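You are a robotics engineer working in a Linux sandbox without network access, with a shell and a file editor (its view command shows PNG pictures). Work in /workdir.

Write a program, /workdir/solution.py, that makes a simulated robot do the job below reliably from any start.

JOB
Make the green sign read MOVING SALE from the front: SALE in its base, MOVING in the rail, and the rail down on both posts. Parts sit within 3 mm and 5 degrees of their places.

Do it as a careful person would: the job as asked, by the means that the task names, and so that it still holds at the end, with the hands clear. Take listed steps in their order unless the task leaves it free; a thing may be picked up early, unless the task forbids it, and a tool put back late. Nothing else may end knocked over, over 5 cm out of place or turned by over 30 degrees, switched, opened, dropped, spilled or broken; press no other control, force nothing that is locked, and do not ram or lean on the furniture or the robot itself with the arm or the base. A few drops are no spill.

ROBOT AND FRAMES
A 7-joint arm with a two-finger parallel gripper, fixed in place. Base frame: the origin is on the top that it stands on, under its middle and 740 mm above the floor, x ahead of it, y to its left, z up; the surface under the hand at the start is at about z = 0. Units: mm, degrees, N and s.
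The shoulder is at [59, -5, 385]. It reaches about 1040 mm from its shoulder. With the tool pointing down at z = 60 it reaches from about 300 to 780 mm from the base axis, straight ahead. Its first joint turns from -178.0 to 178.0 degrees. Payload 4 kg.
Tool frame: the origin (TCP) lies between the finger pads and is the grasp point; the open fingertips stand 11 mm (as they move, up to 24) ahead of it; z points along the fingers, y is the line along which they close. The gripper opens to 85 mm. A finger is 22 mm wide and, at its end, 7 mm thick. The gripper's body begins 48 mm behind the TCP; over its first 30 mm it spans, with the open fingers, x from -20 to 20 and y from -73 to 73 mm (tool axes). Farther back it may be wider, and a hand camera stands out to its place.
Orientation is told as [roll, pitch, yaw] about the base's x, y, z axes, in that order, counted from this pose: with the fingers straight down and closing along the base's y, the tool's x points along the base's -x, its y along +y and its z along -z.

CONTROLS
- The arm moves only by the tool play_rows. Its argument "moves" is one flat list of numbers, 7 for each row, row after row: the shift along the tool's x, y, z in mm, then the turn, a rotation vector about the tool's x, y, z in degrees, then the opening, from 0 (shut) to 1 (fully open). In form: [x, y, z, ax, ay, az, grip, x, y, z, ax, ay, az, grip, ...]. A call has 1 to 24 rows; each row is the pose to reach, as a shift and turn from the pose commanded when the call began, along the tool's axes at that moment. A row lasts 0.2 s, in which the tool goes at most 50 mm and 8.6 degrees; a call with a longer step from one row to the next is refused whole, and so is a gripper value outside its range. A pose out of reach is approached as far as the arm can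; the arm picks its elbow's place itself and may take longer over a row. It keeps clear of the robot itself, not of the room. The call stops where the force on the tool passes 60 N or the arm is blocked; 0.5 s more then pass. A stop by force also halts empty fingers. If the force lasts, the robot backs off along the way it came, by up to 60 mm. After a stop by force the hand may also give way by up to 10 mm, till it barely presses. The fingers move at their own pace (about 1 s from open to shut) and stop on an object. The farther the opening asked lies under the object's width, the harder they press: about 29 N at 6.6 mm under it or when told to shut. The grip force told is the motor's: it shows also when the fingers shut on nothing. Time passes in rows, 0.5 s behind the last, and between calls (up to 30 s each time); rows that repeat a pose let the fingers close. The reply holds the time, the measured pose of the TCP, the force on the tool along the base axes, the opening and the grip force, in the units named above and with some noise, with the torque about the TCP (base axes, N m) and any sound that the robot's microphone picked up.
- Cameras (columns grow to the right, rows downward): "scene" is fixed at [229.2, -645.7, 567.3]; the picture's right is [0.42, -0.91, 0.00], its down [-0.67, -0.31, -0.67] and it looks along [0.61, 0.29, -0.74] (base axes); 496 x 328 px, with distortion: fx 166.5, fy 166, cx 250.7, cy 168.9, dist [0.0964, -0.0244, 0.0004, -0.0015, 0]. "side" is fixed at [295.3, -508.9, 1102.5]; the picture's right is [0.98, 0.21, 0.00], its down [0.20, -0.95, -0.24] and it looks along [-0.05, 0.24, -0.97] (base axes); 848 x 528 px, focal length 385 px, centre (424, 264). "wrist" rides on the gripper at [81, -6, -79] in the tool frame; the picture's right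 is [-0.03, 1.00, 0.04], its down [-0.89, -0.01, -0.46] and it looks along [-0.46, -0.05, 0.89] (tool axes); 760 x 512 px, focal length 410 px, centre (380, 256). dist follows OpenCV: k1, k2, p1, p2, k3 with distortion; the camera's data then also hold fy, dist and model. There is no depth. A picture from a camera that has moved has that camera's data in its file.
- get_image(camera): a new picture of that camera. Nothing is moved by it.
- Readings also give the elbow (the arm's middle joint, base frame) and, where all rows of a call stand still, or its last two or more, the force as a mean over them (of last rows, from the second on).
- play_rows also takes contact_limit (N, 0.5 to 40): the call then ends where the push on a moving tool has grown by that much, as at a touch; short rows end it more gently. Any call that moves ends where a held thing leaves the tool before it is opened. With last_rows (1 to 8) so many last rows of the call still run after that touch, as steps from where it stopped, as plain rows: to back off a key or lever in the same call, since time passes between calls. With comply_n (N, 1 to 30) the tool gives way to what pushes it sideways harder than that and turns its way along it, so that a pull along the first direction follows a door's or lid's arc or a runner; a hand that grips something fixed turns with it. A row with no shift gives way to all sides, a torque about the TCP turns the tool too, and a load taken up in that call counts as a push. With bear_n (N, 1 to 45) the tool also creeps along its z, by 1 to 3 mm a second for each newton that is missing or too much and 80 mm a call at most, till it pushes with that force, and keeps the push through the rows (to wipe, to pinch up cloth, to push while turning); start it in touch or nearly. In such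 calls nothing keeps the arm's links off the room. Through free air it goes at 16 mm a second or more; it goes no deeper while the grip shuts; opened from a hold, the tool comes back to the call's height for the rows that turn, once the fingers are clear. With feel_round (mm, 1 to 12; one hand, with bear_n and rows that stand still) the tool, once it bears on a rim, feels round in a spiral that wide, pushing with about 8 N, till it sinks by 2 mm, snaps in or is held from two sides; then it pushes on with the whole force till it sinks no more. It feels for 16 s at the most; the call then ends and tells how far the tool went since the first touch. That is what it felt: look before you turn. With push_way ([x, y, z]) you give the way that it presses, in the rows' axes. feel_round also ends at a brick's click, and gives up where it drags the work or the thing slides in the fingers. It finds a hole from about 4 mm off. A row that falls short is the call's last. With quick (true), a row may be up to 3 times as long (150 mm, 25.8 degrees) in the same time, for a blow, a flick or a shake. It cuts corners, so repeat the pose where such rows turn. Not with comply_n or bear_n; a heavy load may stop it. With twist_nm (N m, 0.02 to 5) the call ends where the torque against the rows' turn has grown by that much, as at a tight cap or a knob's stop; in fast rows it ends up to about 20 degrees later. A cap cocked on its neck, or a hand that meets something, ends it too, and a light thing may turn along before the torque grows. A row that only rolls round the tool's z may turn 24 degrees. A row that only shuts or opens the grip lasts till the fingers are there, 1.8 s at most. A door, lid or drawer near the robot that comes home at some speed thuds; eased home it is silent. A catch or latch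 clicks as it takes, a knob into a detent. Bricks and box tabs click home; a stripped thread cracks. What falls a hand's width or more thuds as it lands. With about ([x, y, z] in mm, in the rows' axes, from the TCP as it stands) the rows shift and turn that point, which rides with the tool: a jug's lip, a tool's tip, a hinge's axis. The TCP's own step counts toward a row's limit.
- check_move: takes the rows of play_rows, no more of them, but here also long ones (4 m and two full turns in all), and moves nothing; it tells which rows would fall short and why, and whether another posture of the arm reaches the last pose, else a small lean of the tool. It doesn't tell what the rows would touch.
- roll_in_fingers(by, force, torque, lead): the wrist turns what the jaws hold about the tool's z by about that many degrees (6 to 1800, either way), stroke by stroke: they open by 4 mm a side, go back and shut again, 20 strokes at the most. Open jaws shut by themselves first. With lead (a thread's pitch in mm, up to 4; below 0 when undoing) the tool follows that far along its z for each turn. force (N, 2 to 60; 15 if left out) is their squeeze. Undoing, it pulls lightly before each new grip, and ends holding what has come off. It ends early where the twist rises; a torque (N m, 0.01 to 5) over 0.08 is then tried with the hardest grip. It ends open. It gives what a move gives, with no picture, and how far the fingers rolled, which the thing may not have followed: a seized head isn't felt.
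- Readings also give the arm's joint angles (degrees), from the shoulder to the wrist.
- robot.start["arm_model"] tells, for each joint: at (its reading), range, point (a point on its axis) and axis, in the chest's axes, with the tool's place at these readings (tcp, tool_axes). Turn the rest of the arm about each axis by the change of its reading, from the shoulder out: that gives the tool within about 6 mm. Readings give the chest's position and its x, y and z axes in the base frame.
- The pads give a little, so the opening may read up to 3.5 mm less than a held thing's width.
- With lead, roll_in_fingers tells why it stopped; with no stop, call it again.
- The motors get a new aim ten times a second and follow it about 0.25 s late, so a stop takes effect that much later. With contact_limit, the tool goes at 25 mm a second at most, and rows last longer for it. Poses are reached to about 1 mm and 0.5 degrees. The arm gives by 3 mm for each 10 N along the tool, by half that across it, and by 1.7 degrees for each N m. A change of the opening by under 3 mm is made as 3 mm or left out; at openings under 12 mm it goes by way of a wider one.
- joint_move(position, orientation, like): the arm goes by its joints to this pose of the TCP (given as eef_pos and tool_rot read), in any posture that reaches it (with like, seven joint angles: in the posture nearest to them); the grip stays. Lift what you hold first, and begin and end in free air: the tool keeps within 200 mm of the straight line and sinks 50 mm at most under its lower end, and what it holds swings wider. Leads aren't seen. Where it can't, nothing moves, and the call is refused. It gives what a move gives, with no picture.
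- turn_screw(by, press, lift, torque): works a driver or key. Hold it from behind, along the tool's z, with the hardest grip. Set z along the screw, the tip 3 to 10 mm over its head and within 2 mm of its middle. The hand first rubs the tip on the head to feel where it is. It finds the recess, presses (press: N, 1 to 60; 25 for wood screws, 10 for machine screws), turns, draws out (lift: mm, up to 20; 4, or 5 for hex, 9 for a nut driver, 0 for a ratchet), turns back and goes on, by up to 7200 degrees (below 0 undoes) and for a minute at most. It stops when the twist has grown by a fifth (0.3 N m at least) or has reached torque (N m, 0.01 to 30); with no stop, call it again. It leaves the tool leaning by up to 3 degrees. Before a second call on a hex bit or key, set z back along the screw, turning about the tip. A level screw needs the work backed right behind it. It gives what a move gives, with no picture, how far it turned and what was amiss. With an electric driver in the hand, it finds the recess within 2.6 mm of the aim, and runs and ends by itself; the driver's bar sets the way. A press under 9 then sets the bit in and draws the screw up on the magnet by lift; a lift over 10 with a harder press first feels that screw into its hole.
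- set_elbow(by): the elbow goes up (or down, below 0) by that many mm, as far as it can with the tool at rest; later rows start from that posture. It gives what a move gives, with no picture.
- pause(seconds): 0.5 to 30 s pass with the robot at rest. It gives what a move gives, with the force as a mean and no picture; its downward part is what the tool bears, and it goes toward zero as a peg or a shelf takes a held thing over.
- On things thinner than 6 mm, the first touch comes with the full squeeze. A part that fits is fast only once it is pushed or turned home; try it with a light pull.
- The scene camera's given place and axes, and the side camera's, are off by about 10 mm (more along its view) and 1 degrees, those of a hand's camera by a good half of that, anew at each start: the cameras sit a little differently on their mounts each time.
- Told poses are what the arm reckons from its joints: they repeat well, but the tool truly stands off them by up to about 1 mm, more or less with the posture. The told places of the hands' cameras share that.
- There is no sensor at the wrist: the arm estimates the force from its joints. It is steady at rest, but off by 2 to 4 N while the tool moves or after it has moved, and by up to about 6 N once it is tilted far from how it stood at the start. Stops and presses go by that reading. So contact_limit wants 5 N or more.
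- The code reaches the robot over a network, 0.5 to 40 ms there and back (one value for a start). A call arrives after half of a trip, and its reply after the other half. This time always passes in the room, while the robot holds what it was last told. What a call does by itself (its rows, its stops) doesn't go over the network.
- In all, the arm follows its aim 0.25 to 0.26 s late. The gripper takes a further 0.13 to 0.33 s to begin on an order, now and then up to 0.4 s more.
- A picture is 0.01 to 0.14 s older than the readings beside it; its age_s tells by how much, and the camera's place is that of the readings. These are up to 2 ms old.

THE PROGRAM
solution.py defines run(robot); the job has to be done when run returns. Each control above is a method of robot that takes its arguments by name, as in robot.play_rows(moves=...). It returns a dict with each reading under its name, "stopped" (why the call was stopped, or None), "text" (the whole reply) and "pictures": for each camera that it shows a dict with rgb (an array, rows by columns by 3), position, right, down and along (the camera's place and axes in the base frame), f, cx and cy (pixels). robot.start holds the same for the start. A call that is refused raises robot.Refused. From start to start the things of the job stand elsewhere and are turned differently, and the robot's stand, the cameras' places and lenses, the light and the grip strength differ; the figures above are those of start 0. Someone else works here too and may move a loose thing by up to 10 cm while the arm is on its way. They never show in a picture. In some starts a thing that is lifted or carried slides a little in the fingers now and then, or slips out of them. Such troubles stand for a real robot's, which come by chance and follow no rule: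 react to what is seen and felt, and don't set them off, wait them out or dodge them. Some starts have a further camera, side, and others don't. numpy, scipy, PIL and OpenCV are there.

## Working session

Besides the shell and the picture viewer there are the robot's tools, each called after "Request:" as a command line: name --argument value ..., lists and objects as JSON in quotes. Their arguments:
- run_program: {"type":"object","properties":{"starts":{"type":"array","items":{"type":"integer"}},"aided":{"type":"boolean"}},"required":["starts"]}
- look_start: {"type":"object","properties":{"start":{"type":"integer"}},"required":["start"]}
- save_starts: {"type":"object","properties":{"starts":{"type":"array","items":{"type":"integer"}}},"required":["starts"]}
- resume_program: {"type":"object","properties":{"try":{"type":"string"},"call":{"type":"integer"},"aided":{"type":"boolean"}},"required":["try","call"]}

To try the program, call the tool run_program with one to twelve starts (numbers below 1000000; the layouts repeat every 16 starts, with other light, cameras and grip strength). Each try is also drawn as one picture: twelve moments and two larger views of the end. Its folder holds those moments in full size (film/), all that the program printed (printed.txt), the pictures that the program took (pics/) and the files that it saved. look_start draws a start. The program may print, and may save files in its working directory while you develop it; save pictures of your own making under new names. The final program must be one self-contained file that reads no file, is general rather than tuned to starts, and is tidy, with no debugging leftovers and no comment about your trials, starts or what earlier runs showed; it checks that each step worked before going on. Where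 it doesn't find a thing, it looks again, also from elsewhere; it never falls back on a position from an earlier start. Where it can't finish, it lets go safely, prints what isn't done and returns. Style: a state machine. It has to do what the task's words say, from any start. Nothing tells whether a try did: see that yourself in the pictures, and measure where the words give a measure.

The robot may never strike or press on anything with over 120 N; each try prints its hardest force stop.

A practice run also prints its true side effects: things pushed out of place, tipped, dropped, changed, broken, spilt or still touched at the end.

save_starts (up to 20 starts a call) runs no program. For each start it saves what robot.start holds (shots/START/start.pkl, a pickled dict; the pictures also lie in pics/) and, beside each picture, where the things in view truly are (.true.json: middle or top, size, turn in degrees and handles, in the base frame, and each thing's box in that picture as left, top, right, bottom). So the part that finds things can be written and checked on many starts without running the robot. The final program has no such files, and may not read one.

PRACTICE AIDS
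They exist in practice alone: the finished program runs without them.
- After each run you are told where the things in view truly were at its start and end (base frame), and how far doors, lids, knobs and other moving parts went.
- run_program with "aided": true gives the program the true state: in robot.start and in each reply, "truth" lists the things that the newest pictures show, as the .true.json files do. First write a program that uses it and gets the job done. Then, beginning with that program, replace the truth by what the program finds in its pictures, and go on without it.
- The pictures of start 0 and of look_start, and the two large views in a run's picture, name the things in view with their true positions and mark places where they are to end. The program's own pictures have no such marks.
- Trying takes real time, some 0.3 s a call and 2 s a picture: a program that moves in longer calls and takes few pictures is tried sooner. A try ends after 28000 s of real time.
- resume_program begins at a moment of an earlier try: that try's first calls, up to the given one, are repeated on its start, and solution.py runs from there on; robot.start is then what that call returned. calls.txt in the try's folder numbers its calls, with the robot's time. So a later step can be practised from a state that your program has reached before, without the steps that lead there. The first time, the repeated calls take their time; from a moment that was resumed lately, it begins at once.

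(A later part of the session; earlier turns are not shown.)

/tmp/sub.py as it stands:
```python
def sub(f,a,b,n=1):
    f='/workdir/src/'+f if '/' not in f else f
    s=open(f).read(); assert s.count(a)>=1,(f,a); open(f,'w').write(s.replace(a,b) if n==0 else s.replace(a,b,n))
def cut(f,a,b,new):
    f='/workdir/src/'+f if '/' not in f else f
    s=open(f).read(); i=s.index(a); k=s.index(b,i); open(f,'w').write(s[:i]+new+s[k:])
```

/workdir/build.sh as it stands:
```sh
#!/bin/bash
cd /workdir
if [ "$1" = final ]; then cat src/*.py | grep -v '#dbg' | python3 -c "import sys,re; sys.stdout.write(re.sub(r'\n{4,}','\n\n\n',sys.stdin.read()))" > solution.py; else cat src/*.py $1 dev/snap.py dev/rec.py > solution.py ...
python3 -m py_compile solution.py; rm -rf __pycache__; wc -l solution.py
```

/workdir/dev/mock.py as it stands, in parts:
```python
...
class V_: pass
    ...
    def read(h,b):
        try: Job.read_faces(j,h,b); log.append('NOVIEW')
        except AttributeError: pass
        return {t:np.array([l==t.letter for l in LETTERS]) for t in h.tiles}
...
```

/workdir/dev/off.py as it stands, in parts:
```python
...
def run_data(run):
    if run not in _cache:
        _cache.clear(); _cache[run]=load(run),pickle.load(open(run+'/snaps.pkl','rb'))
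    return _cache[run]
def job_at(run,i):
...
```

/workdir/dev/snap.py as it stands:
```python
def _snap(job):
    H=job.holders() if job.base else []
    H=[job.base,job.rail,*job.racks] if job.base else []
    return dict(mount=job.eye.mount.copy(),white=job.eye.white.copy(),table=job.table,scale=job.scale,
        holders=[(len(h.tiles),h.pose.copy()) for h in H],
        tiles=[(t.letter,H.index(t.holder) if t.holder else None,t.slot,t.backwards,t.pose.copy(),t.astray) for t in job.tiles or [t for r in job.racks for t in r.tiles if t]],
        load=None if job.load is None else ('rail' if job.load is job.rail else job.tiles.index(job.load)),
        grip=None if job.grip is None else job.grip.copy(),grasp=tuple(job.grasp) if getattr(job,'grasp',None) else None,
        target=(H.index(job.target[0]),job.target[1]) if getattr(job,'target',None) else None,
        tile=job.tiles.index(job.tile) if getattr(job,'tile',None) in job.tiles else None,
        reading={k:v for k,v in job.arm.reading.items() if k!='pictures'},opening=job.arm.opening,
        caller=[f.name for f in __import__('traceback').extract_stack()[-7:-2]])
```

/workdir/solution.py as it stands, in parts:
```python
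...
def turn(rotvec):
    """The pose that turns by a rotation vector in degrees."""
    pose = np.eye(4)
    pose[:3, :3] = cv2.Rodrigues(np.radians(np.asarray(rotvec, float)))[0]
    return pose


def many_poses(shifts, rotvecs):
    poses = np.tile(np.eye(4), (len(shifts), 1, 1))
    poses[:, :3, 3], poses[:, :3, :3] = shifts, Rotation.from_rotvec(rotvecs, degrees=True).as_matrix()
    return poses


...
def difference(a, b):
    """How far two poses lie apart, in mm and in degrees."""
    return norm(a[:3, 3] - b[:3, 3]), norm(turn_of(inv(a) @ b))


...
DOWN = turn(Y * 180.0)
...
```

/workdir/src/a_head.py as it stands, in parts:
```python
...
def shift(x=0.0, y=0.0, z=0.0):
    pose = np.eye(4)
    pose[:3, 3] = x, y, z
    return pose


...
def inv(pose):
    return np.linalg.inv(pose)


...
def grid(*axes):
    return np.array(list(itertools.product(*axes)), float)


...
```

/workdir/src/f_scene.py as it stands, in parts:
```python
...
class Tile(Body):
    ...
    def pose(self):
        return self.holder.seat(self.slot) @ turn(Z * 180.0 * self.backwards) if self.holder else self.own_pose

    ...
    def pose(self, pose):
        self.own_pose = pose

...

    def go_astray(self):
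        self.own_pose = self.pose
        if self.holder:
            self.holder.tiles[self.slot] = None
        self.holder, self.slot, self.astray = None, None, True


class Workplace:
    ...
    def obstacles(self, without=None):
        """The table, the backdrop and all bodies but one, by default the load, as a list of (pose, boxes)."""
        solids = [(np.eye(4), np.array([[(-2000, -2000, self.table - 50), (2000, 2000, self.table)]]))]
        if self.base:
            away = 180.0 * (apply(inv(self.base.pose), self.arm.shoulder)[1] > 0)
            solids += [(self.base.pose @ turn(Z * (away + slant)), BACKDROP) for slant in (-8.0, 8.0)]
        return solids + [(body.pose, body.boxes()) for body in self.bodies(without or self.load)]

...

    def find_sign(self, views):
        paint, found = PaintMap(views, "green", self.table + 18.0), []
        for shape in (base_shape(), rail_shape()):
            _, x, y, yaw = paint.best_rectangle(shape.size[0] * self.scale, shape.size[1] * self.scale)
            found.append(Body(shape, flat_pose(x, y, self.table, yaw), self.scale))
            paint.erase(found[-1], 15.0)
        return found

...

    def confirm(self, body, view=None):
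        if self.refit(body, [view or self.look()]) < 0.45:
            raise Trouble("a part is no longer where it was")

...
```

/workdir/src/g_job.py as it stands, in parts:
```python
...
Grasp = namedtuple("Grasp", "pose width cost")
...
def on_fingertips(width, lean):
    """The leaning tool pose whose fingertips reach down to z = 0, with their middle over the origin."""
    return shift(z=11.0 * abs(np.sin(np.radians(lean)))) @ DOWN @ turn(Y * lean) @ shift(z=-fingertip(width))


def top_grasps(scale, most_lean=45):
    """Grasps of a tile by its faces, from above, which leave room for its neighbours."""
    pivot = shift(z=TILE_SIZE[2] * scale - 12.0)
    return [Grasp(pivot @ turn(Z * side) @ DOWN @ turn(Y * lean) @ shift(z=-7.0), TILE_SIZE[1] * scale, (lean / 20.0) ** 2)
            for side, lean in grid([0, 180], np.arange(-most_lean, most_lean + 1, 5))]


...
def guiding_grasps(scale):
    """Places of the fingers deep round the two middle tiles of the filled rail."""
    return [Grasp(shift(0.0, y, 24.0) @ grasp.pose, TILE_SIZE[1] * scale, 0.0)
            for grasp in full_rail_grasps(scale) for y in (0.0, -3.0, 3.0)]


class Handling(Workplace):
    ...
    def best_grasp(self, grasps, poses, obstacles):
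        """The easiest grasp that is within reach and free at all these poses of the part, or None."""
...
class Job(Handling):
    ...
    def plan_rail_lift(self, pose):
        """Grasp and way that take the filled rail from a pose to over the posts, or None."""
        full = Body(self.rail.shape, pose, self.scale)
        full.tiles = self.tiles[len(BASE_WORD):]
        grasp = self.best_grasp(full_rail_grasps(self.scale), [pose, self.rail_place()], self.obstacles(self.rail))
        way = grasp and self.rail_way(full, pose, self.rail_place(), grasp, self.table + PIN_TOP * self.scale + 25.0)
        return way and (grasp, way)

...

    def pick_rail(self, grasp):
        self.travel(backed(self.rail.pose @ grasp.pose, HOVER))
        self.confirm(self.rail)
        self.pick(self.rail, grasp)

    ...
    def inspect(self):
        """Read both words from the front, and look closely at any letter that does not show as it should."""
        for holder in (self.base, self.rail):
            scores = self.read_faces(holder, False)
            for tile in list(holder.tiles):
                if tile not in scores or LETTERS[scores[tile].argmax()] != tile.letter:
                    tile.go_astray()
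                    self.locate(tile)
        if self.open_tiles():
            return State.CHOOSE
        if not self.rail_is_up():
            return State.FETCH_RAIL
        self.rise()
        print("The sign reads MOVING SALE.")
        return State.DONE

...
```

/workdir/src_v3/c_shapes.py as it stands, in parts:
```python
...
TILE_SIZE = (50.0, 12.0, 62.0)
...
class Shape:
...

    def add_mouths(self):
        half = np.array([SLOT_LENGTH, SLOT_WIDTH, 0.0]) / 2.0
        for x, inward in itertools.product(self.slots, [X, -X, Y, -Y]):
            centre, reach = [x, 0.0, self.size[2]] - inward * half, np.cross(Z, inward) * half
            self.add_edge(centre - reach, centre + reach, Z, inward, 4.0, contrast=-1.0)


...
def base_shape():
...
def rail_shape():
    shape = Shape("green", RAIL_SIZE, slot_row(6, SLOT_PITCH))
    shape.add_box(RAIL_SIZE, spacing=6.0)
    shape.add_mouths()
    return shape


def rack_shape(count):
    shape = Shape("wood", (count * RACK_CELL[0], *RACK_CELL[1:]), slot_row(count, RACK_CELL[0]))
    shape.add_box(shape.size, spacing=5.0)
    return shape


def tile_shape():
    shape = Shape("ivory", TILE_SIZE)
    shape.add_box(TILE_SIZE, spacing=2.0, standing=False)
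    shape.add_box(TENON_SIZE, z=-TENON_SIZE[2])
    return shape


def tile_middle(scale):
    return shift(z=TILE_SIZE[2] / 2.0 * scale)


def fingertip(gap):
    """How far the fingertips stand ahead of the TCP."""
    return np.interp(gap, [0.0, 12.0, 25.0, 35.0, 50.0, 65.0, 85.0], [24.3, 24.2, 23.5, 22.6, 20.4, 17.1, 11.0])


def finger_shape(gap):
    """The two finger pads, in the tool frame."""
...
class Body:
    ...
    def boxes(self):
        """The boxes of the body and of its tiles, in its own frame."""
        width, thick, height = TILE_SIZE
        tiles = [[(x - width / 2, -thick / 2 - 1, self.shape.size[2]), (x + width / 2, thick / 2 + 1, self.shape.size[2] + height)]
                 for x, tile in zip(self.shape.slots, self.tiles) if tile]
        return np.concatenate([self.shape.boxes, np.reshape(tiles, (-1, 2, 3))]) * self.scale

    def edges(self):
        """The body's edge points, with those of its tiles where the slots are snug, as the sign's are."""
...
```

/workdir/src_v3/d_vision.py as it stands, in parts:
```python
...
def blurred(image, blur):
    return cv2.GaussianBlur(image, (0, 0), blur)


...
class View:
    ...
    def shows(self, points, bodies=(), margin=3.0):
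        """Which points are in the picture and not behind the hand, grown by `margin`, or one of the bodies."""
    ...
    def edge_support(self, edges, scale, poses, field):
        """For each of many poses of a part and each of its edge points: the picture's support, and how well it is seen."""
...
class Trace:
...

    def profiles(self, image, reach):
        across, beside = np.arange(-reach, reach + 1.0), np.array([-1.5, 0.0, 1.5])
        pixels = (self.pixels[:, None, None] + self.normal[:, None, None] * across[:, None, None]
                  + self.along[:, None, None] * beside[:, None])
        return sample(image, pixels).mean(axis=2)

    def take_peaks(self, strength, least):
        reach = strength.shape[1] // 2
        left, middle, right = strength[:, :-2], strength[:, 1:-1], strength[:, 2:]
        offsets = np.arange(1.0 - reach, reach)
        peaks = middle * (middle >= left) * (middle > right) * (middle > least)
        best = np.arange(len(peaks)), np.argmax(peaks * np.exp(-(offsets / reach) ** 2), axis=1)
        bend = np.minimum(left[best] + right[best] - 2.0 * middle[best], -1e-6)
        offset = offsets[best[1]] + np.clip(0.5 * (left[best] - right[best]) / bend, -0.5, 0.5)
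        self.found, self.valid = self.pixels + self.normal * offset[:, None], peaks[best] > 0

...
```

```bash
cd /workdir && cat > /tmp/e4.py <<'EOF'
exec(open('/tmp/sub.py').read())
sub('g_job.py','''    """Places of the fingers deep round the two middle tiles of the filled rail."""
    return [Grasp(shift(0.0, y, 24.0) @ grasp.pose, TILE_SIZE[1] * scale, 0.0)
            for grasp in full_rail_grasps(scale) for y in (0.0, -3.0, 3.0)]''','''    """Places of the fingers round the two middle tiles of the filled rail, the deeper the better."""
    return [Grasp(shift(0.0, y, z) @ grasp.pose, TILE_SIZE[1] * scale, z)
            for grasp in full_rail_grasps(scale) for y, z in grid([0, -3, 3], [24, 29, 34])]''')
EOF
python3 /tmp/e4.py; cat > /tmp/t49.py <<'EOF'
exec(open('/workdir/dev/off.py').read())
for s in (64,67,5,62):
    run=f'runs/024_start{s}'; L,S=run_data(run); j,v=job_at(run,max(S)); rail=j.rail
    aside=(inv(j.base.pose)@rail.pose)[1,3]
    for to in (105,95,88):
        away=shift(*j.base.pose[:3, 1] * (np.copysign(to, aside) - aside))
        g=j.best_grasp(guiding_grasps(j.scale), [rail.pose, away @ rail.pose], j.obstacles(rail))
        print(s,to,g and g.cost,bool(j.plan_rail_lift(away@rail.pose)))
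EOF
python3 /tmp/t49.py; ./build.sh
```

```text
64 105 30.277146961470066 True
64 95 30.273799889050483 True
64 88 30.273517434290014 False
67 105 None False
67 95 None False
67 88 None False
5 105 30.353973345410875 True
5 95 30.34247239804443 True
5 88 30.33643696380186 False
62 105 None False
62 95 None False
62 88 None False
1826 solution.py
```

Request:
run_program --starts '[70,71,72,73,74,75,76,77,78,79]'

```text
start 70: the program ran to its end; ended at 679 s after 367 calls; force stops 0; side effects: none; picture: runs/025_start70/film.png
truly, at the start (base frame, mm): sign rail middle [301.0, 48.0, 5.0], turned -136.0 degrees; letter tile middle [184.0, -402.0, 41.0], turned 3.0 degrees; letter tile middle [702.0, 42.0, 41.0], turned 23.0 degrees; letter tile middle [614.0, 254.0, 41.0], turned 41.0 degrees; letter tile middle [98.0, -253.0, 41.0], turned 76.0 degrees; letter tile middle [641.0, 16.0, 41.0], turned 23.0 degrees; letter tile middle [564.0, 211.0, 41.0], turned 41.0 degrees; letter tile middle [113.0, -189.0, 41.0], turned 76.0 degrees; letter tile middle [119.0, -405.0, 41.0], turned 3.0 degrees; letter tile middle [250.0, -399.0, 41.0], turned 4.0 degrees; letter tile middle [763.0, 67.0, 41.0], turned 23.0 degrees; tile rack middle [184.0, -402.0, 5.0], turned -177.0 degrees; tile rack middle [105.0, -221.0, 5.0], turned -104.0 degrees; sign base middle [402.0, -58.0, 63.0], turned -135.0 degrees
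truly, at the end (base frame, mm): sign rail middle [402.0, -59.0, 109.0], turned -135.0 degrees; letter tile middle [462.0, 1.0, 49.0], turned -135.0 degrees; letter tile middle [422.0, -38.0, 49.0], turned -135.0 degrees; letter tile middle [382.0, -78.0, 49.0], turned -135.0 degrees; letter tile middle [344.0, -118.0, 49.0], turned -135.0 degrees; letter tile middle [500.0, 40.0, 145.0], turned -135.0 degrees; letter tile middle [461.0, 1.0, 145.0], turned -135.0 degrees; letter tile middle [422.0, -39.0, 145.0], turned -135.0 degrees; letter tile middle [382.0, -78.0, 145.0], turned -135.0 degrees; letter tile middle [343.0, -118.0, 145.0], turned -135.0 degrees; letter tile middle [304.0, -157.0, 145.0], turned -135.0 degrees; sign base middle [402.0, -58.0, 63.0], turned -135.0 degrees; tile rack middle [589.0, 232.0, 5.0], turned -139.0 degrees; tile rack middle [702.0, 42.0, 5.0], turned -157.0 degrees
FETCH_RAIL: the arm did not arrive (stopped in row 4: the held thing left the tool; the commanded pose is now the measured one)
The sign reads MOVING SALE.
real 1093 s cpu 43 s

start 71: the program ran to its end; ended at 547 s after 327 calls; force stops 0; side effects: none; picture: runs/025_start71/film.png
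truly, at the start (base frame, mm): sign rail middle [324.0, 163.0, 9.0], turned -136.0 degrees; letter tile middle [428.0, -189.0, 45.0], turned 57.0 degrees; letter tile middle [708.0, 300.0, 45.0], turned 43.0 degrees; letter tile middle [558.0, 418.0, 45.0], turned 78.0 degrees; letter tile middle [232.0, -208.0, 45.0], turned 56.0 degrees; letter tile middle [660.0, 255.0, 45.0], turned 43.0 degrees; letter tile middle [544.0, 354.0, 45.0], turned 78.0 degrees; letter tile middle [269.0, -154.0, 45.0], turned 53.0 degrees; letter tile middle [393.0, -244.0, 45.0], turned 57.0 degrees; letter tile middle [464.0, -134.0, 45.0], turned 57.0 degrees; letter tile middle [755.0, 345.0, 45.0], turned 43.0 degrees; tile rack middle [551.0, 386.0, 9.0], turned -102.0 degrees; sign base middle [441.0, 75.0, 67.0], turned -129.0 degrees
truly, at the end (base frame, mm): sign rail middle [441.0, 75.0, 112.0], turned -129.0 degrees; letter tile middle [494.0, 140.0, 53.0], turned -128.0 degrees; letter tile middle [459.0, 97.0, 53.0], turned -129.0 degrees; letter tile middle [424.0, 54.0, 53.0], turned -129.0 degrees; letter tile middle [389.0, 10.0, 53.0], turned -129.0 degrees; letter tile middle [529.0, 184.0, 148.0], turned -129.0 degrees; letter tile middle [494.0, 141.0, 148.0], turned -129.0 degrees; letter tile middle [459.0, 97.0, 148.0], turned -129.0 degrees; letter tile middle [424.0, 54.0, 148.0], turned -129.0 degrees; letter tile middle [389.0, 11.0, 148.0], turned -129.0 degrees; letter tile middle [354.0, -33.0, 148.0], turned -129.0 degrees; sign base middle [441.0, 75.0, 67.0], turned -129.0 degrees; tile rack middle [428.0, -189.0, 9.0], turned -123.0 degrees; tile rack middle [551.0, 386.0, 9.0], turned -102.0 degrees; tile rack middle [251.0, -181.0, 9.0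], turned -124.0 degrees
The sign reads MOVING SALE.
real 911 s cpu 22 s

start 72: the program ran to its end; ended at 512 s after 300 calls; force stops 0; side effects: none; picture: runs/025_start72/film.png
truly, at the start (base frame, mm): sign rail middle [383.0, 175.0, 8.0], turned -130.0 degrees; letter tile middle [400.0, -203.0, 42.0], turned 65.0 degrees; letter tile middle [704.0, 292.0, 42.0], turned 34.0 degrees; letter tile middle [642.0, 413.0, 42.0], turned 35.0 degrees; letter tile middle [209.0, -190.0, 42.0], turned 48.0 degrees; letter tile middle [652.0, 256.0, 42.0], turned 34.0 degrees; letter tile middle [590.0, 377.0, 42.0], turned 35.0 degrees; letter tile middle [252.0, -142.0, 42.0], turned 45.0 degrees; letter tile middle [373.0, -261.0, 42.0], turned 67.0 degrees; letter tile middle [427.0, -146.0, 42.0], turned 69.0 degrees; letter tile middle [757.0, 328.0, 42.0], turned 34.0 degrees; tile rack middle [616.0, 395.0, 8.0], turned -145.0 degrees; sign base middle [453.0, 67.0, 64.0], turned -134.0 degrees; tile rack middle [704.0, 292.0, 8.0], turned -146.0 degrees
truly, at the end (base frame, mm): sign rail middle [453.0, 67.0, 108.0], turned -134.0 degrees; letter tile middle [509.0, 125.0, 50.0], turned -134.0 degrees; letter tile middle [472.0, 86.0, 50.0], turned -135.0 degrees; letter tile middle [434.0, 48.0, 50.0], turned -134.0 degrees; letter tile middle [397.0, 9.0, 50.0], turned -134.0 degrees; letter tile middle [547.0, 164.0, 142.0], turned -134.0 degrees; letter tile middle [510.0, 125.0, 142.0], turned -134.0 degrees; letter tile middle [472.0, 86.0, 142.0], turned -134.0 degrees; letter tile middle [435.0, 47.0, 142.0], turned -134.0 degrees; letter tile middle [397.0, 8.0, 142.0], turned -134.0 degrees; letter tile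 middle [359.0, -30.0, 142.0], turned -133.0 degrees; sign base middle [453.0, 67.0, 64.0], turned -134.0 degrees; tile rack middle [400.0, -203.0, 8.0], turned -115.0 degrees; tile rack middle [230.0, -166.0, 8.0], turned -132.0 degrees; tile rack middle [704.0, 292.0, 8.0], turned -146.0 degrees
The sign reads MOVING SALE.
real 875 s cpu 21 s

start 73: the program ran to its end; ended at 597 s after 333 calls; force stops 0; side effects: none; picture: runs/025_start73/film.png
truly, at the start (base frame, mm): sign rail middle [306.0, 98.0, 7.0], turned 52.0 degrees; letter tile middle [114.0, -426.0, 41.0], turned 47.0 degrees; letter tile middle [599.0, 84.0, 41.0], turned 53.0 degrees; letter tile middle [577.0, 205.0, 41.0], turned 50.0 degrees; letter tile middle [-3.0, -258.0, 41.0], turned 47.0 degrees; letter tile middle [561.0, 34.0, 41.0], turned 53.0 degrees; letter tile middle [537.0, 157.0, 41.0], turned 50.0 degrees; letter tile middle [40.0, -212.0, 41.0], turned 47.0 degrees; letter tile middle [71.0, -473.0, 41.0], turned 47.0 degrees; letter tile middle [156.0, -380.0, 41.0], turned 47.0 degrees; letter tile middle [638.0, 134.0, 41.0], turned 49.0 degrees; sign base middle [332.0, -111.0, 63.0], turned -133.0 degrees; tile rack middle [114.0, -426.0, 7.0], turned -133.0 degrees
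truly, at the end (base frame, mm): sign rail middle [332.0, -112.0, 106.0], turned 47.0 degrees; letter tile middle [387.0, -53.0, 49.0], turned -133.0 degrees; letter tile middle [351.0, -92.0, 49.0], turned -133.0 degrees; letter tile middle [314.0, -132.0, 49.0], turned -133.0 degrees; letter tile middle [278.0, -170.0, 49.0], turned -133.0 degrees; letter tile middle [423.0, -14.0, 141.0], turned -132.0 degrees; letter tile middle [387.0, -53.0, 141.0], turned -132.0 degrees; letter tile middle [350.0, -92.0, 141.0], turned -133.0 degrees; letter tile middle [314.0, -131.0, 141.0], turned -133.0 degrees; letter tile middle [278.0, -171.0, 141.0], turned -133.0 degrees; letter tile middle [242.0, -210.0, 141.0], turned -133.0 degrees; sign base middle [332.0, -111.0, 63.0], turned -133.0 degrees; tile rack middle [18.0, -235.0, 7.0], turned -133.0 degrees; tile rack middle [599.0, 84.0, 7.0], turned -127.0 degrees; tile rack middle [557.0, 181.0, 7.0], turned -130.0 degrees
The sign reads MOVING SALE.
real 941 s cpu 22 s

start 74: the program ran to its end; ended at 812 s after 438 calls; force stops 0; side effects: none; picture: runs/025_start74/film.png
truly, at the start (base frame, mm): sign rail middle [337.0, -131.0, 4.0], turned -31.0 degrees; letter tile middle [819.0, -109.0, 38.0], turned 131.0 degrees; letter tile middle [291.0, 382.0, 38.0], turned 135.0 degrees; letter tile middle [166.0, 214.0, 38.0], turned 143.0 degrees; letter tile middle [634.0, -301.0, 38.0], turned 122.0 degrees; letter tile middle [336.0, 338.0, 38.0], turned 135.0 degrees; letter tile middle [216.0, 176.0, 38.0], turned 147.0 degrees; letter tile middle [600.0, -248.0, 38.0], turned 122.0 degrees; letter tile middle [860.0, -156.0, 38.0], turned -52.0 degrees; letter tile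 middle [777.0, -62.0, 38.0], turned 133.0 degrees; letter tile middle [247.0, 426.0, 38.0], turned -44.0 degrees; sign base middle [474.0, 30.0, 59.0], turned -38.0 degrees; tile rack middle [617.0, -275.0, 4.0], turned -58.0 degrees
truly, at the end (base frame, mm): sign rail middle [474.0, 31.0, 103.0], turned -38.0 degrees; letter tile middle [411.0, 79.0, 45.0], turned -38.0 degrees; letter tile middle [453.0, 47.0, 45.0], turned -38.0 degrees; letter tile middle [495.0, 14.0, 45.0], turned -38.0 degrees; letter tile middle [537.0, -18.0, 45.0], turned -38.0 degrees; letter tile middle [368.0, 113.0, 137.0], turned -38.0 degrees; letter tile middle [411.0, 80.0, 137.0], turned -38.0 degrees; letter tile middle [453.0, 47.0, 137.0], turned -38.0 degrees; letter tile middle [495.0, 15.0, 137.0], turned -38.0 degrees; letter tile middle [537.0, -18.0, 137.0], turned -38.0 degrees; letter tile middle [579.0, -51.0, 137.0], turned -38.0 degrees; sign base middle [474.0, 30.0, 59.0], turned -38.0 degrees; tile rack middle [191.0, 195.0, 4.0], turned -37.0 degrees; tile rack middle [617.0, -275.0, 4.0], turned -57.0 degrees
The sign reads MOVING SALE.
real 1192 s cpu 76 s

start 75: the program ran to its end; ended at 575 s after 336 calls; force stops 0; side effects: none; picture: runs/025_start75/film.png
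truly, at the start (base frame, mm): sign rail middle [88.0, 339.0, 9.0], turned -91.0 degrees; letter tile middle [434.0, -66.0, 45.0], turned 75.0 degrees; letter tile middle [474.0, 604.0, 45.0], turned 77.0 degrees; letter tile middle [263.0, 709.0, 45.0], turned 120.0 degrees; letter tile middle [322.0, -53.0, 45.0], turned 83.0 degrees; letter tile middle [459.0, 540.0, 45.0], turned 77.0 degrees; letter tile middle [292.0, 650.0, 45.0], turned 116.0 degrees; letter tile middle [331.0, 13.0, 45.0], turned -101.0 degrees; letter tile middle [417.0, -129.0, 45.0], turned 75.0 degrees; letter tile middle [452.0, -2.0, 45.0], turned 75.0 degrees; letter tile middle [489.0, 668.0, 45.0], turned 77.0 degrees; sign base middle [313.0, 302.0, 68.0], turned -91.0 degrees; tile rack middle [474.0, 604.0, 9.0], turned -103.0 degrees; tile rack middle [278.0, 680.0, 9.0], turned -64.0 degrees
truly, at the end (base frame, mm): sign rail middle [313.0, 304.0, 113.0], turned -91.0 degrees; letter tile middle [314.0, 387.0, 53.0], turned -91.0 degrees; letter tile middle [314.0, 331.0, 53.0], turned -91.0 degrees; letter tile middle [313.0, 275.0, 53.0], turned -90.0 degrees; letter tile middle [312.0, 220.0, 53.0], turned -91.0 degrees; letter tile middle [315.0, 443.0, 149.0], turned -91.0 degrees; letter tile middle [314.0, 387.0, 149.0], turned -91.0 degrees; letter tile middle [313.0, 331.0, 149.0], turned -91.0 degrees; letter tile middle [313.0, 276.0, 149.0], turned -91.0 degrees; letter tile middle [312.0, 220.0, 149.0], turned -91.0 degrees; letter tile middle [311.0, 164.0, 149.0], turned -91.0 degrees; sign base middle [313.0, 303.0, 68.0], turned -91.0 degrees; tile rack middle [327.0, -20.0, 9.0], turned -97.0 degrees
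The sign reads MOVING SALE.
real 940 s cpu 23 s

start 76: the program ran to its end; ended at 546 s after 317 calls; force stops 0; side effects: none; picture: runs/025_start76/film.png
truly, at the start (base frame, mm): sign rail middle [376.0, -98.0, 3.0], turned -48.0 degrees; letter tile middle [807.0, -212.0, 37.0], turned 130.0 degrees; letter tile middle [339.0, 303.0, 37.0], turned 131.0 degrees; letter tile middle [196.0, 258.0, 37.0], turned 146.0 degrees; letter tile middle [695.0, -303.0, 37.0], turned 160.0 degrees; letter tile middle [380.0, 256.0, 37.0], turned 131.0 degrees; letter tile middle [247.0, 224.0, 37.0], turned 146.0 degrees; letter tile middle [637.0, -282.0, 37.0], turned 160.0 degrees; letter tile middle [847.0, -259.0, 37.0], turned 130.0 degrees; letter tile middle [767.0, -165.0, 37.0], turned 130.0 degrees; letter tile middle [299.0, 349.0, 37.0], turned 131.0 degrees; tile rack middle [339.0, 303.0, 3.0], turned -49.0 degrees; tile rack middle [221.0, 241.0, 3.0], turned -34.0 degrees; sign base middle [485.0, 9.0, 58.0], turned -42.0 degrees
truly, at the end (base frame, mm): sign rail middle [485.0, 10.0, 100.0], turned -42.0 degrees; letter tile middle [427.0, 62.0, 44.0], turned -42.0 degrees; letter tile middle [466.0, 27.0, 44.0], turned -42.0 degrees; letter tile middle [506.0, -8.0, 44.0], turned -41.0 degrees; letter tile middle [545.0, -43.0, 44.0], turned -42.0 degrees; letter tile middle [387.0, 97.0, 134.0], turned -42.0 degrees; letter tile middle [427.0, 62.0, 134.0], turned -42.0 degrees; letter tile middle [466.0, 28.0, 134.0], turned -42.0 degrees; letter tile middle [505.0, -8.0, 134.0], turned -42.0 degrees; letter tile middle [545.0, -43.0, 134.0], turned -42.0 degrees; letter tile middle [584.0, -77.0, 134.0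], turned -42.0 degrees; sign base middle [485.0, 9.0, 58.0], turned -42.0 degrees; tile rack middle [666.0, -293.0, 3.0], turned -20.0 degrees
The sign reads MOVING SALE.
real 914 s cpu 20 s

start 77: the program ran to its end; ended at 715 s after 400 calls; force stops 0; side effects: none; picture: runs/025_start77/film.png
truly, at the start (base frame, mm): sign rail middle [184.0, 200.0, 7.0], turned -92.0 degrees; letter tile middle [393.0, -108.0, 43.0], turned 84.0 degrees; letter tile middle [464.0, 572.0, 43.0], turned 102.0 degrees; letter tile middle [217.0, 638.0, 43.0], turned 72.0 degrees; letter tile middle [262.0, -123.0, 43.0], turned 68.0 degrees; letter tile middle [478.0, 508.0, 43.0], turned 102.0 degrees; letter tile middle [197.0, 576.0, 43.0], turned 72.0 degrees; letter tile middle [289.0, -64.0, 43.0], turned 65.0 degrees; letter tile middle [386.0, -173.0, 43.0], turned 84.0 degrees; letter tile middle [401.0, -43.0, 43.0], turned 84.0 degrees; letter tile middle [450.0, 636.0, 43.0], turned -81.0 degrees; sign base middle [317.0, 254.0, 65.0], turned -93.0 degrees; tile rack middle [464.0, 572.0, 7.0], turned -78.0 degrees
truly, at the end (base frame, mm): sign rail middle [317.0, 255.0, 110.0], turned -93.0 degrees; letter tile middle [321.0, 338.0, 50.0], turned -94.0 degrees; letter tile middle [318.0, 282.0, 50.0], turned -93.0 degrees; letter tile middle [316.0, 227.0, 50.0], turned -93.0 degrees; letter tile middle [312.0, 171.0, 50.0], turned -93.0 degrees; letter tile middle [325.0, 393.0, 146.0], turned -93.0 degrees; letter tile middle [321.0, 338.0, 146.0], turned -93.0 degrees; letter tile middle [318.0, 283.0, 146.0], turned -93.0 degrees; letter tile middle [315.0, 227.0, 146.0], turned -93.0 degrees; letter tile middle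 [312.0, 172.0, 146.0], turned -93.0 degrees; letter tile middle [309.0, 117.0, 146.0], turned -94.0 degrees; sign base middle [317.0, 254.0, 65.0], turned -93.0 degrees
The sign reads MOVING SALE.
real 1117 s cpu 56 s

start 78: the program ran to its end; ended at 592 s after 343 calls; force stops 0; side effects: none; picture: runs/025_start78/film.png
truly, at the start (base frame, mm): sign rail middle [211.0, 211.0, 2.0], turned -96.0 degrees; letter tile middle [389.0, -296.0, 35.0], turned 76.0 degrees; letter tile middle [402.0, 471.0, 35.0], turned 109.0 degrees; letter tile middle [310.0, 447.0, 35.0], turned -104.0 degrees; letter tile middle [201.0, -241.0, 35.0], turned -129.0 degrees; letter tile middle [424.0, 414.0, 35.0], turned 111.0 degrees; letter tile middle [292.0, 389.0, 35.0], turned 73.0 degrees; letter tile middle [240.0, -194.0, 35.0], turned 49.0 degrees; letter tile middle [374.0, -355.0, 35.0], turned 76.0 degrees; letter tile middle [404.0, -237.0, 35.0], turned 76.0 degrees; letter tile middle [380.0, 528.0, 35.0], turned 111.0 degrees; sign base middle [323.0, 114.0, 56.0], turned -102.0 degrees; tile rack middle [402.0, 471.0, 2.0], turned -69.0 degrees; tile rack middle [301.0, 418.0, 2.0], turned -107.0 degrees
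truly, at the end (base frame, mm): sign rail middle [323.0, 115.0, 98.0], turned -102.0 degrees; letter tile middle [339.0, 191.0, 43.0], turned -102.0 degrees; letter tile middle [329.0, 140.0, 43.0], turned -101.0 degrees; letter tile middle [318.0, 89.0, 43.0], turned -102.0 degrees; letter tile middle [308.0, 38.0, 43.0], turned -101.0 degrees; letter tile middle [350.0, 242.0, 131.0], turned -102.0 degrees; letter tile middle [339.0, 191.0, 131.0], turned -101.0 degrees; letter tile middle [329.0, 140.0, 131.0], turned -102.0 degrees; letter tile middle [318.0, 90.0, 131.0], turned -102.0 degrees; letter tile middle [307.0, 39.0, 131.0], turned -101.0 degrees; letter tile middle [297.0, -11.0, 131.0], turned -101.0 degrees; sign base middle [323.0, 114.0, 56.0], turned -102.0 degrees; tile rack middle [301.0, 418.0, 2.0], turned -107.0 degrees; tile rack middle [220.0, -218.0, 2.0], turned -130.0 degrees; tile rack middle [402.0, 471.0, 2.0], turned -69.0 degrees
The sign reads MOVING SALE.
real 932 s cpu 20 s

start 79: the program ran to its end; ended at 583 s after 334 calls; force stops 0; side effects: none; picture: runs/025_start79/film.png
truly, at the start (base frame, mm): sign rail middle [204.0, 288.0, 8.0], turned -87.0 degrees; letter tile middle [470.0, -101.0, 42.0], turned 79.0 degrees; letter tile middle [409.0, 588.0, 42.0], turned 60.0 degrees; letter tile middle [249.0, 609.0, 42.0], turned 116.0 degrees; letter tile middle [283.0, -126.0, 42.0], turned 89.0 degrees; letter tile middle [378.0, 533.0, 42.0], turned 60.0 degrees; letter tile middle [273.0, 550.0, 42.0], turned 112.0 degrees; letter tile middle [284.0, -63.0, 42.0], turned 89.0 degrees; letter tile middle [458.0, -163.0, 42.0], turned 79.0 degrees; letter tile middle [482.0, -38.0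, 42.0], turned 79.0 degrees; letter tile middle [441.0, 643.0, 42.0], turned 60.0 degrees; tile rack middle [470.0, -101.0, 8.0], turned -101.0 degrees; tile rack middle [284.0, -95.0, 8.0], turned -91.0 degrees; sign base middle [350.0, 250.0, 64.0], turned -96.0 degrees
truly, at the end (base frame, mm): sign rail middle [350.0, 249.0, 108.0], turned -96.0 degrees; letter tile middle [359.0, 330.0, 50.0], turned -96.0 degrees; letter tile middle [353.0, 276.0, 50.0], turned -96.0 degrees; letter tile middle [347.0, 222.0, 50.0], turned -96.0 degrees; letter tile middle [342.0, 170.0, 50.0], turned -96.0 degrees; letter tile middle [364.0, 383.0, 142.0], turned -96.0 degrees; letter tile middle [359.0, 330.0, 142.0], turned -96.0 degrees; letter tile middle [353.0, 276.0, 142.0], turned -96.0 degrees; letter tile middle [347.0, 223.0, 142.0], turned -96.0 degrees; letter tile middle [342.0, 169.0, 142.0], turned -96.0 degrees; letter tile middle [336.0, 115.0, 142.0], turned -96.0 degrees; sign base middle [350.0, 250.0, 64.0], turned -96.0 degrees; tile rack middle [261.0, 579.0, 8.0], turned -68.0 degrees; tile rack middle [284.0, -95.0, 8.0], turned -91.0 degrees; tile rack middle [409.0, 588.0, 8.0], turned -120.0 degrees
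The sign reads MOVING SALE.
real 980 s cpu 39 s
```

View /workdir/runs/025_start70/film.png

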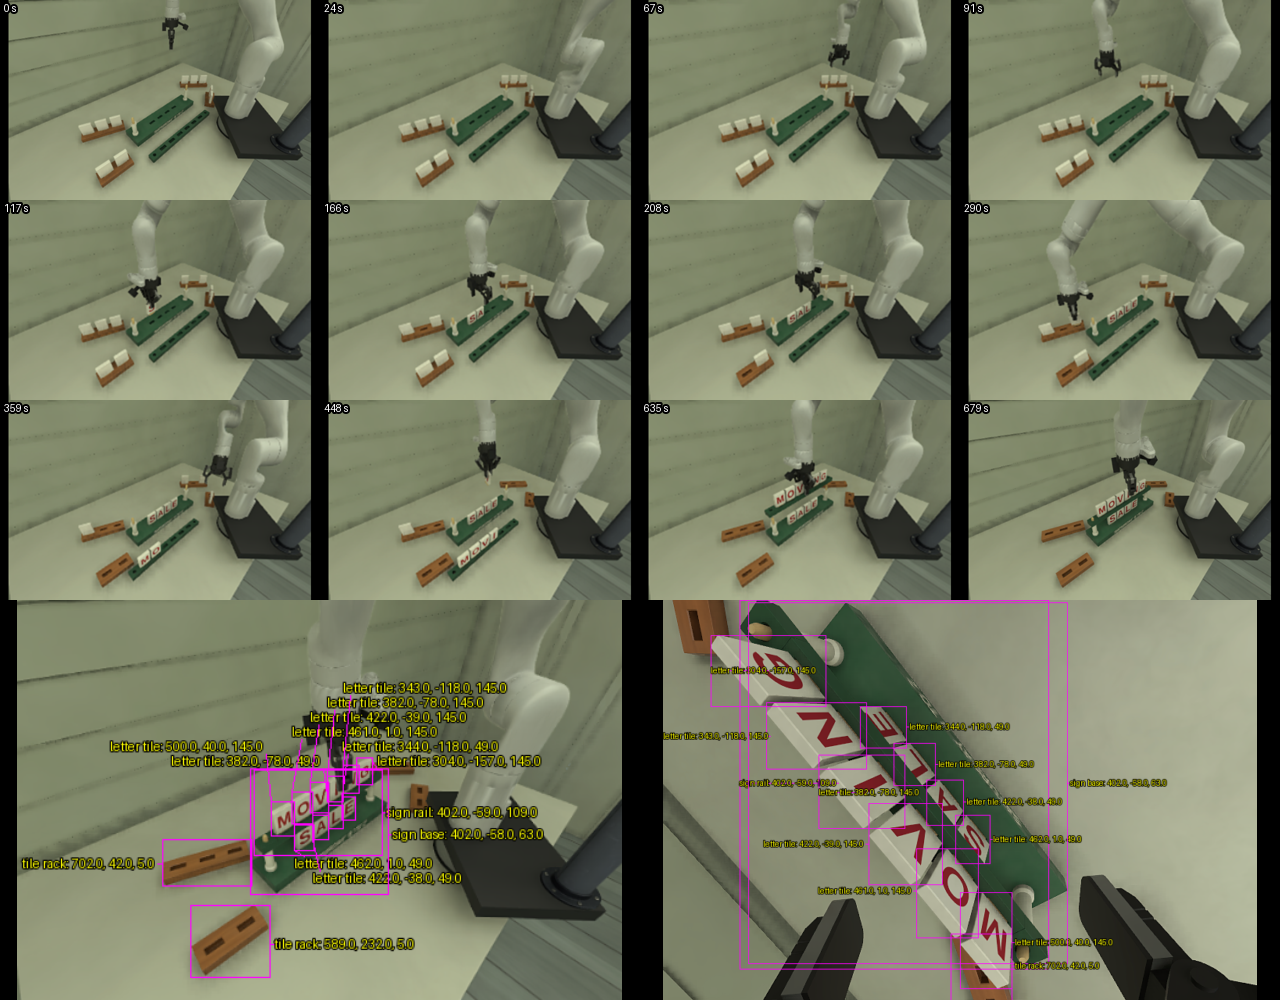

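```bash
cd /workdir && grep -h "left the tool" runs/01[0-9]_*/printed.txt runs/02[2-5]_*/printed.txt | cut -d: -f1 | sort | uniq -c; for r in runs/02[01]_*; do echo $r $(grep DROP $r/notes.txt | cut -c1-40) '|' $(tail -2 $r/printed.txt | head -1); done
```

```text
      1 EXC fetch_tile Trouble('the arm was stopped (stopped in row 2
      2 FETCH_RAIL
      8 FETCH_TILE
      9 PARK_TILE
      9 SEAT_TILE
      1 SHIFT_RAIL
runs/020_start35 339 DROP 10 15 341 DROPPED AT [156.63 103.66 157.38] [ | real 658 s cpu 34 s
runs/020_start36 339 DROP 8 14 341 DROPPED AT [-126.12 110.4 158.74] | real 672 s cpu 36 s
runs/020_start38 310 DROP 7 14 312 DROPPED AT [ 98.49 146.93 163.24] [ | real 580 s cpu 20 s
runs/020_start39 307 DROP 5 13 309 DROPPED AT [ -5.31 143.71 163.56] [ | real 570 s cpu 19 s
runs/020_start40 282 DROP 6 12 284 DROPPED AT [ 39.26 123.69 159.29] [ | real 538 s cpu 19 s
runs/020_start41 | Not done: letter V, letter I, letter N, letter G, the rail on the posts
runs/020_start43 317 DROP 3 16 319 DROPPED AT [127.26 161.02 163.59] [ | real 588 s cpu 20 s
runs/020_start44 310 DROP 3 13 312 DROPPED AT [-19.2 153.29 155.72] [ | real 571 s cpu 21 s
runs/020_start48 300 DROP 8 13 302 DROPPED AT [-36.41 150.1 162.68] [ | real 554 s cpu 21 s
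runs/020_start50 303 DROP 0 13 304 DROPPED AT [ -6.11 146.51 154.48] [ | real 563 s cpu 17 s
runs/021_start44 287 DROP 0 133.034 | The sign reads MOVING SALE.
runs/021_start52 340 DROP 2 82.313 | Not done: letter M, letter O, letter V, letter I, letter N, letter G, the rail on the posts
runs/021_start53 297 DROP 4 111.235 | The sign reads MOVING SALE.
runs/021_start54 312 DROP 1 104.315 | Not done: the rail on the posts
runs/021_start55 311 DROP 1 108.858 | Not done: letter A, letter M, letter O, letter V, letter I, letter N, letter G, the rail on the posts
runs/021_start56 282 DROP 0 123.618 | Not done: letter G
runs/021_start57 314 DROP 0 116.16 | Not done: the rail on the posts
runs/021_start59 368 DROP 6 68.322 | Not done: letter M, letter O, letter V, letter I, letter G, the rail on the posts
```

```bash
cd /workdir && rm -rf src_v4 && cp -r src src_v4 && ./build.sh final && python3 - <<'EOF'
import ast,re,collections
s=open('solution.py').read(); t=ast.parse(s)
words=collections.Counter(re.findall(r'[A-Za-z_]\w*',s))
for n in ast.walk(t):
    if isinstance(n,(ast.FunctionDef,ast.ClassDef)):
        if words[n.name]<2: print('once',n.name)
        if isinstance(n,ast.FunctionDef):
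            loads={x.id for x in ast.walk(n) if isinstance(x,ast.Name) and isinstance(x.ctx,ast.Load)}
            st={x.id for x in ast.walk(n) if isinstance(x,ast.Name) and isinstance(x.ctx,ast.Store)}|{a.arg for a in n.args.args}
            if st-loads-{'_','self'}: print('unused local',n.name,st-loads)
            if not ast.get_docstring(n) and n.end_lineno-n.lineno>2: print('nodoc',n.name,n.end_lineno-n.lineno)
    if isinstance(n,ast.Name) and isinstance(n.ctx,ast.Store) and words[n.id]<2: print('name once',n.id)
al={x.attr for x in ast.walk(t) if isinstance(x,ast.Attribute) and isinstance(x.ctx,ast.Load)}
print({x.attr for x in ast.walk(t) if isinstance(x,ast.Attribute) and isinstance(x.ctx,ast.Store)}-al)
for i,l in enumerate(s.split('\n')):
    if len(l)>120: print(i+1,len(l),l)
print([l for l in s.split('\n') if re.search(r'note\(|dbg|open\(|truth|pickle',l)])
EOF
```

```text
1754 solution.py
nodoc shift 3
nodoc many_poses 3
nodoc base_shape 7
nodoc rail_shape 4
nodoc rack_shape 3
nodoc tile_shape 4
nodoc camera_pose 4
nodoc __init__ 8
nodoc pose 3
nodoc __init__ 4
nodoc add_mouths 4
nodoc __init__ 4
nodoc __init__ 6
nodoc __init__ 20
nodoc profiles 4
nodoc take_peaks 8
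nodoc __init__ 8
nodoc place 3
nodoc __init__ 6
nodoc __init__ 3
nodoc go_astray 4
nodoc __init__ 9
nodoc look 4
nodoc find_sign 6
nodoc __init__ 3
once survey
once find_front
once read_letters
once choose
once find_tile
once fetch_tile
once park_tile
once seat_tile
nodoc pick_rail 3
once shift_rail
once free_rail
once fetch_rail
once seat_rail
once inspect
once recover
once give_up
set()
375 131         tiles = [[(x - width / 2, -thick / 2 - 1, self.shape.size[2]), (x + width / 2, thick / 2 + 1, self.shape.size[2] + height)]
521 123         """For each of many poses of a part and each of its edge points: the picture's support, and how well it is seen."""
551 129         outward = edges["flank"] + edges["face"] if outline else np.cross(edges["face"], np.cross(edges["flank"], edges["face"]))
873 129         return [(view, masks) for view, masks in zip(self.views, self.masks) if view.shows(poses[:50, :3, 3], margin=None).any()]
893 121             poses = np.concatenate([best, np.repeat(best, 8, axis=0) @ many_poses(0.6 * steps[0], turn_step * steps[1])])
1000 122         """The pose, raised till the hand and its load are well over all parts, and leaning less if the arm needs that."""
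1171 124         """Where to look closely for a tile: at a spot, then at what looks like a tile round it, then all over the table."""
1233 122                 spots.append((abs(radius - 480.0) / 4.0 + difference(spot, part.pose)[0] / 20.0 - min(room, 150.0), spot))
1271 123     return [Grasp(pivot @ turn(Z * side) @ DOWN @ turn(Y * lean) @ shift(z=-7.0), TILE_SIZE[1] * scale, (lean / 20.0) ** 2)
1278 130     grasps = [Grasp(tile_middle(scale) @ turn(Z * side) @ turn(Y * lean) @ shift(z=-fingertip(thick) - short), thick, short / 6.0)
1294 128     return [Grasp(shift(x, 0.0, 5.0) @ turn(Z * side) @ on_fingertips(width, lean), width, (lean / 20.0) ** 2 + (x / 30.0) ** 2)
1387 134         support, seen = view.edge_support(edges, self.scale, view.tool @ grips, blurred(view.edge_field, 0.4 * view.focal / distance))
1523 121         """Find each tile's letter and the way that it faces. A last one that cannot be read has the letter left over."""
1662 122         """Steer a rail that is too near the base to be gripped away from it, with the fingers loosely round two tiles."""
[]
```

```bash
cd /workdir && cat > /tmp/e5.py <<'EOF'
exec(open('/tmp/sub.py').read())
sub('c_shapes.py','''        width, thick, height = TILE_SIZE
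        tiles = [[(x - width / 2, -thick / 2 - 1, self.shape.size[2]), (x + width / 2, thick / 2 + 1, self.shape.size[2] + height)]
                 for x, tile in zip(self.shape.slots, self.tiles) if tile]
''','''        width, thick, height = TILE_SIZE
        box = np.array([(-width / 2, -thick / 2 - 1, 0.0), (width / 2, thick / 2 + 1, height)])
        tiles = [box + (x, 0.0, self.shape.size[2]) for x, tile in zip(self.shape.slots, self.tiles) if tile]
''')
sub('c_shapes.py','''    def add_mouths(self):
''','''    def add_mouths(self):
        """The rims of the slots."""
''')
sub('d_vision.py','"""For each of many poses of a part and each of its edge points: the picture\'s support, and how well it is seen."""','"""For many poses of a part and each of its edge points: the picture\'s support, and how well it is seen."""')
sub('d_vision.py','''        outward = edges["flank"] + edges["face"] if outline else np.cross(edges["face"], np.cross(edges["flank"], edges["face"]))
''','''        outward = edges["flank"] + edges["face"] if outline else edges["flank"]
''')
sub('d_vision.py','''    def profiles(self, image, reach):
''','''    def profiles(self, image, reach):
        """The image's values across each edge point, `reach` pixels to either side."""
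''')
sub('d_vision.py','''    def take_peaks(self, strength, least):
''','''    def take_peaks(self, strength, least):
        """Take each profile's best peak for the edge's place; near peaks are preferred."""
''')
sub('e_search.py','''        return [(view, masks) for view, masks in zip(self.views, self.masks) if view.shows(poses[:50, :3, 3], margin=None).any()]
''','''        return [(view, masks) for view, masks in zip(self.views, self.masks)
                if view.shows(poses[:50, :3, 3], margin=None).any()]
''')
sub('e_search.py','''            poses = np.concatenate([best, np.repeat(best, 8, axis=0) @ many_poses(0.6 * steps[0], turn_step * steps[1])])
''','''            varied = np.repeat(best, 8, axis=0) @ many_poses(0.6 * steps[0], turn_step * steps[1])
            poses = np.concatenate([best, varied])
''')
sub('f_scene.py','"""The pose, raised till the hand and its load are well over all parts, and leaning less if the arm needs that."""','"""The pose, raised till the hand and its load are well over all parts, and leaning less if need be."""')
sub('f_scene.py','"""Where to look closely for a tile: at a spot, then at what looks like a tile round it, then all over the table."""','"""Where to look closely for a tile: at a spot, then at what looks like one, near it and all over the table."""')
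sub('f_scene.py','''                spots.append((abs(radius - 480.0) / 4.0 + difference(spot, part.pose)[0] / 20.0 - min(room, 150.0), spot))
''','''                cost = abs(radius - 480.0) / 4.0 + difference(spot, part.pose)[0] / 20.0 - min(room, 150.0)
                spots.append((cost, spot))
''')
sub('f_scene.py','''    def go_astray(self):
''','''    def go_astray(self):
        """Leave the slot, if any; the last known pose is where a search begins."""
''')
sub('f_scene.py','''    def find_sign(self, views):
''','''    def find_sign(self, views):
        """The base and the rail, placed roughly by their green paint."""
''')
sub('f_scene.py','''    def confirm(self, body, view=None):
''','''    def confirm(self, body, view=None):
        """Make sure that a body still stands where it is thought to."""
''')
sub('g_job.py','''    pivot = shift(z=TILE_SIZE[2] * scale - 12.0)
    return [Grasp(pivot @ turn(Z * side) @ DOWN @ turn(Y * lean) @ shift(z=-7.0), TILE_SIZE[1] * scale, (lean / 20.0) ** 2)
''','''    pivot, thick = shift(z=TILE_SIZE[2] * scale - 12.0), TILE_SIZE[1] * scale
    return [Grasp(pivot @ turn(Z * side) @ DOWN @ turn(Y * lean) @ shift(z=-7.0), thick, (lean / 20.0) ** 2)
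''')
sub('g_job.py','''    grasps = [Grasp(tile_middle(scale) @ turn(Z * side) @ turn(Y * lean) @ shift(z=-fingertip(thick) - short), thick, short / 6.0)
''','''    pivot, tip = tile_middle(scale), fingertip(thick)
    grasps = [Grasp(pivot @ turn(Z * side) @ turn(Y * lean) @ shift(z=-tip - short), thick, short / 6.0)
''')
sub('g_job.py','''    return [Grasp(shift(x, 0.0, 5.0) @ turn(Z * side) @ on_fingertips(width, lean), width, (lean / 20.0) ** 2 + (x / 30.0) ** 2)
''','''    return [Grasp(shift(x, 0.0, 5.0) @ turn(Z * side) @ on_fingertips(width, lean), width,
                  (lean / 20.0) ** 2 + (x / 30.0) ** 2)
''')
sub('g_job.py','''        support, seen = view.edge_support(edges, self.scale, view.tool @ grips, blurred(view.edge_field, 0.4 * view.focal / distance))
''','''        field = blurred(view.edge_field, 0.4 * view.focal / distance)
        support, seen = view.edge_support(edges, self.scale, view.tool @ grips, field)
''')
sub('g_job.py','"""Find each tile\'s letter and the way that it faces. A last one that cannot be read has the letter left over."""','"""Find each tile\'s letter and which way it faces. A last one that cannot be read has the letter left over."""')
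sub('g_job.py','"""Steer a rail that is too near the base to be gripped away from it, with the fingers loosely round two tiles."""','"""If the rail is too near the base to be gripped, steer it off with the fingers loosely round two tiles."""')
sub('g_job.py','''    def pick_rail(self, grasp):
''','''    def pick_rail(self, grasp):
        """Go to the rail, see that it is still there and pick it up."""
''')
sub('g_job.py','for tile in list(holder.tiles):','for tile in list(filter(None, holder.tiles)):')
EOF
python3 /tmp/e5.py; python3 - <<'EOF'
exec(open('/workdir/dev/off.py').read())
for sh in (base_shape(),rail_shape(),rack_shape(2),tile_shape(),finger_shape(85),finger_shape(12)):
    e=sh.edges; print(np.abs(np.cross(e["face"], np.cross(e["flank"], e["face"]))-e['flank']).max(),end=' ')
EOF
./build.sh final; awk 'length>120' solution.py; timeout 550 python3 dev/mock.py $(cat dev/layouts.txt | tr ' ' '\n' | head -3) | tail -12
```

```text
0.0 0.0 0.0 0.0 0.0 0.0 1767 solution.pymultiprocessing.pool.RemoteTraceback: 
"""
Traceback (most recent call last):
  File "/workdir/dev/mock.py", line 59, in layout
    print(run[-11:],*dry(j),flush=True)
                     ~~~^^^
  File "/workdir/dev/mock.py", line 52, in dry
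    try: j.run()
         ~~~~~^^
  File "/workdir/src/g_job.py", line 247, in run
    state = getattr(self, state.name.lower())()
  File "/workdir/src/g_job.py", line 472, in fetch_rail
    if len(Trace(view, self.base, self.bodies(), False).pixels) > 30:
           ~~~~~^^^^^^^^^^^^^^^^^^^^^^^^^^^^^^^^^^^^^^^
  File "/workdir/src/d_vision.py", line 120, in __init__
    sight = unit(apply(inv(body.pose), view.pose[:3, 3]) - points)
                                       ^^^^^^^^^
AttributeError: 'V_' object has no attribute 'pose'
"""

The above exception was the direct cause of the following exception:

Traceback (most recent call last):
  File "/workdir/dev/mock.py", line 68, in <module>
    else: p.map(layout,sys.argv[1:])
          ~~~~~^^^^^^^^^^^^^^^^^^^^^
AttributeError: 'V_' object has no attribute 'pose'
```

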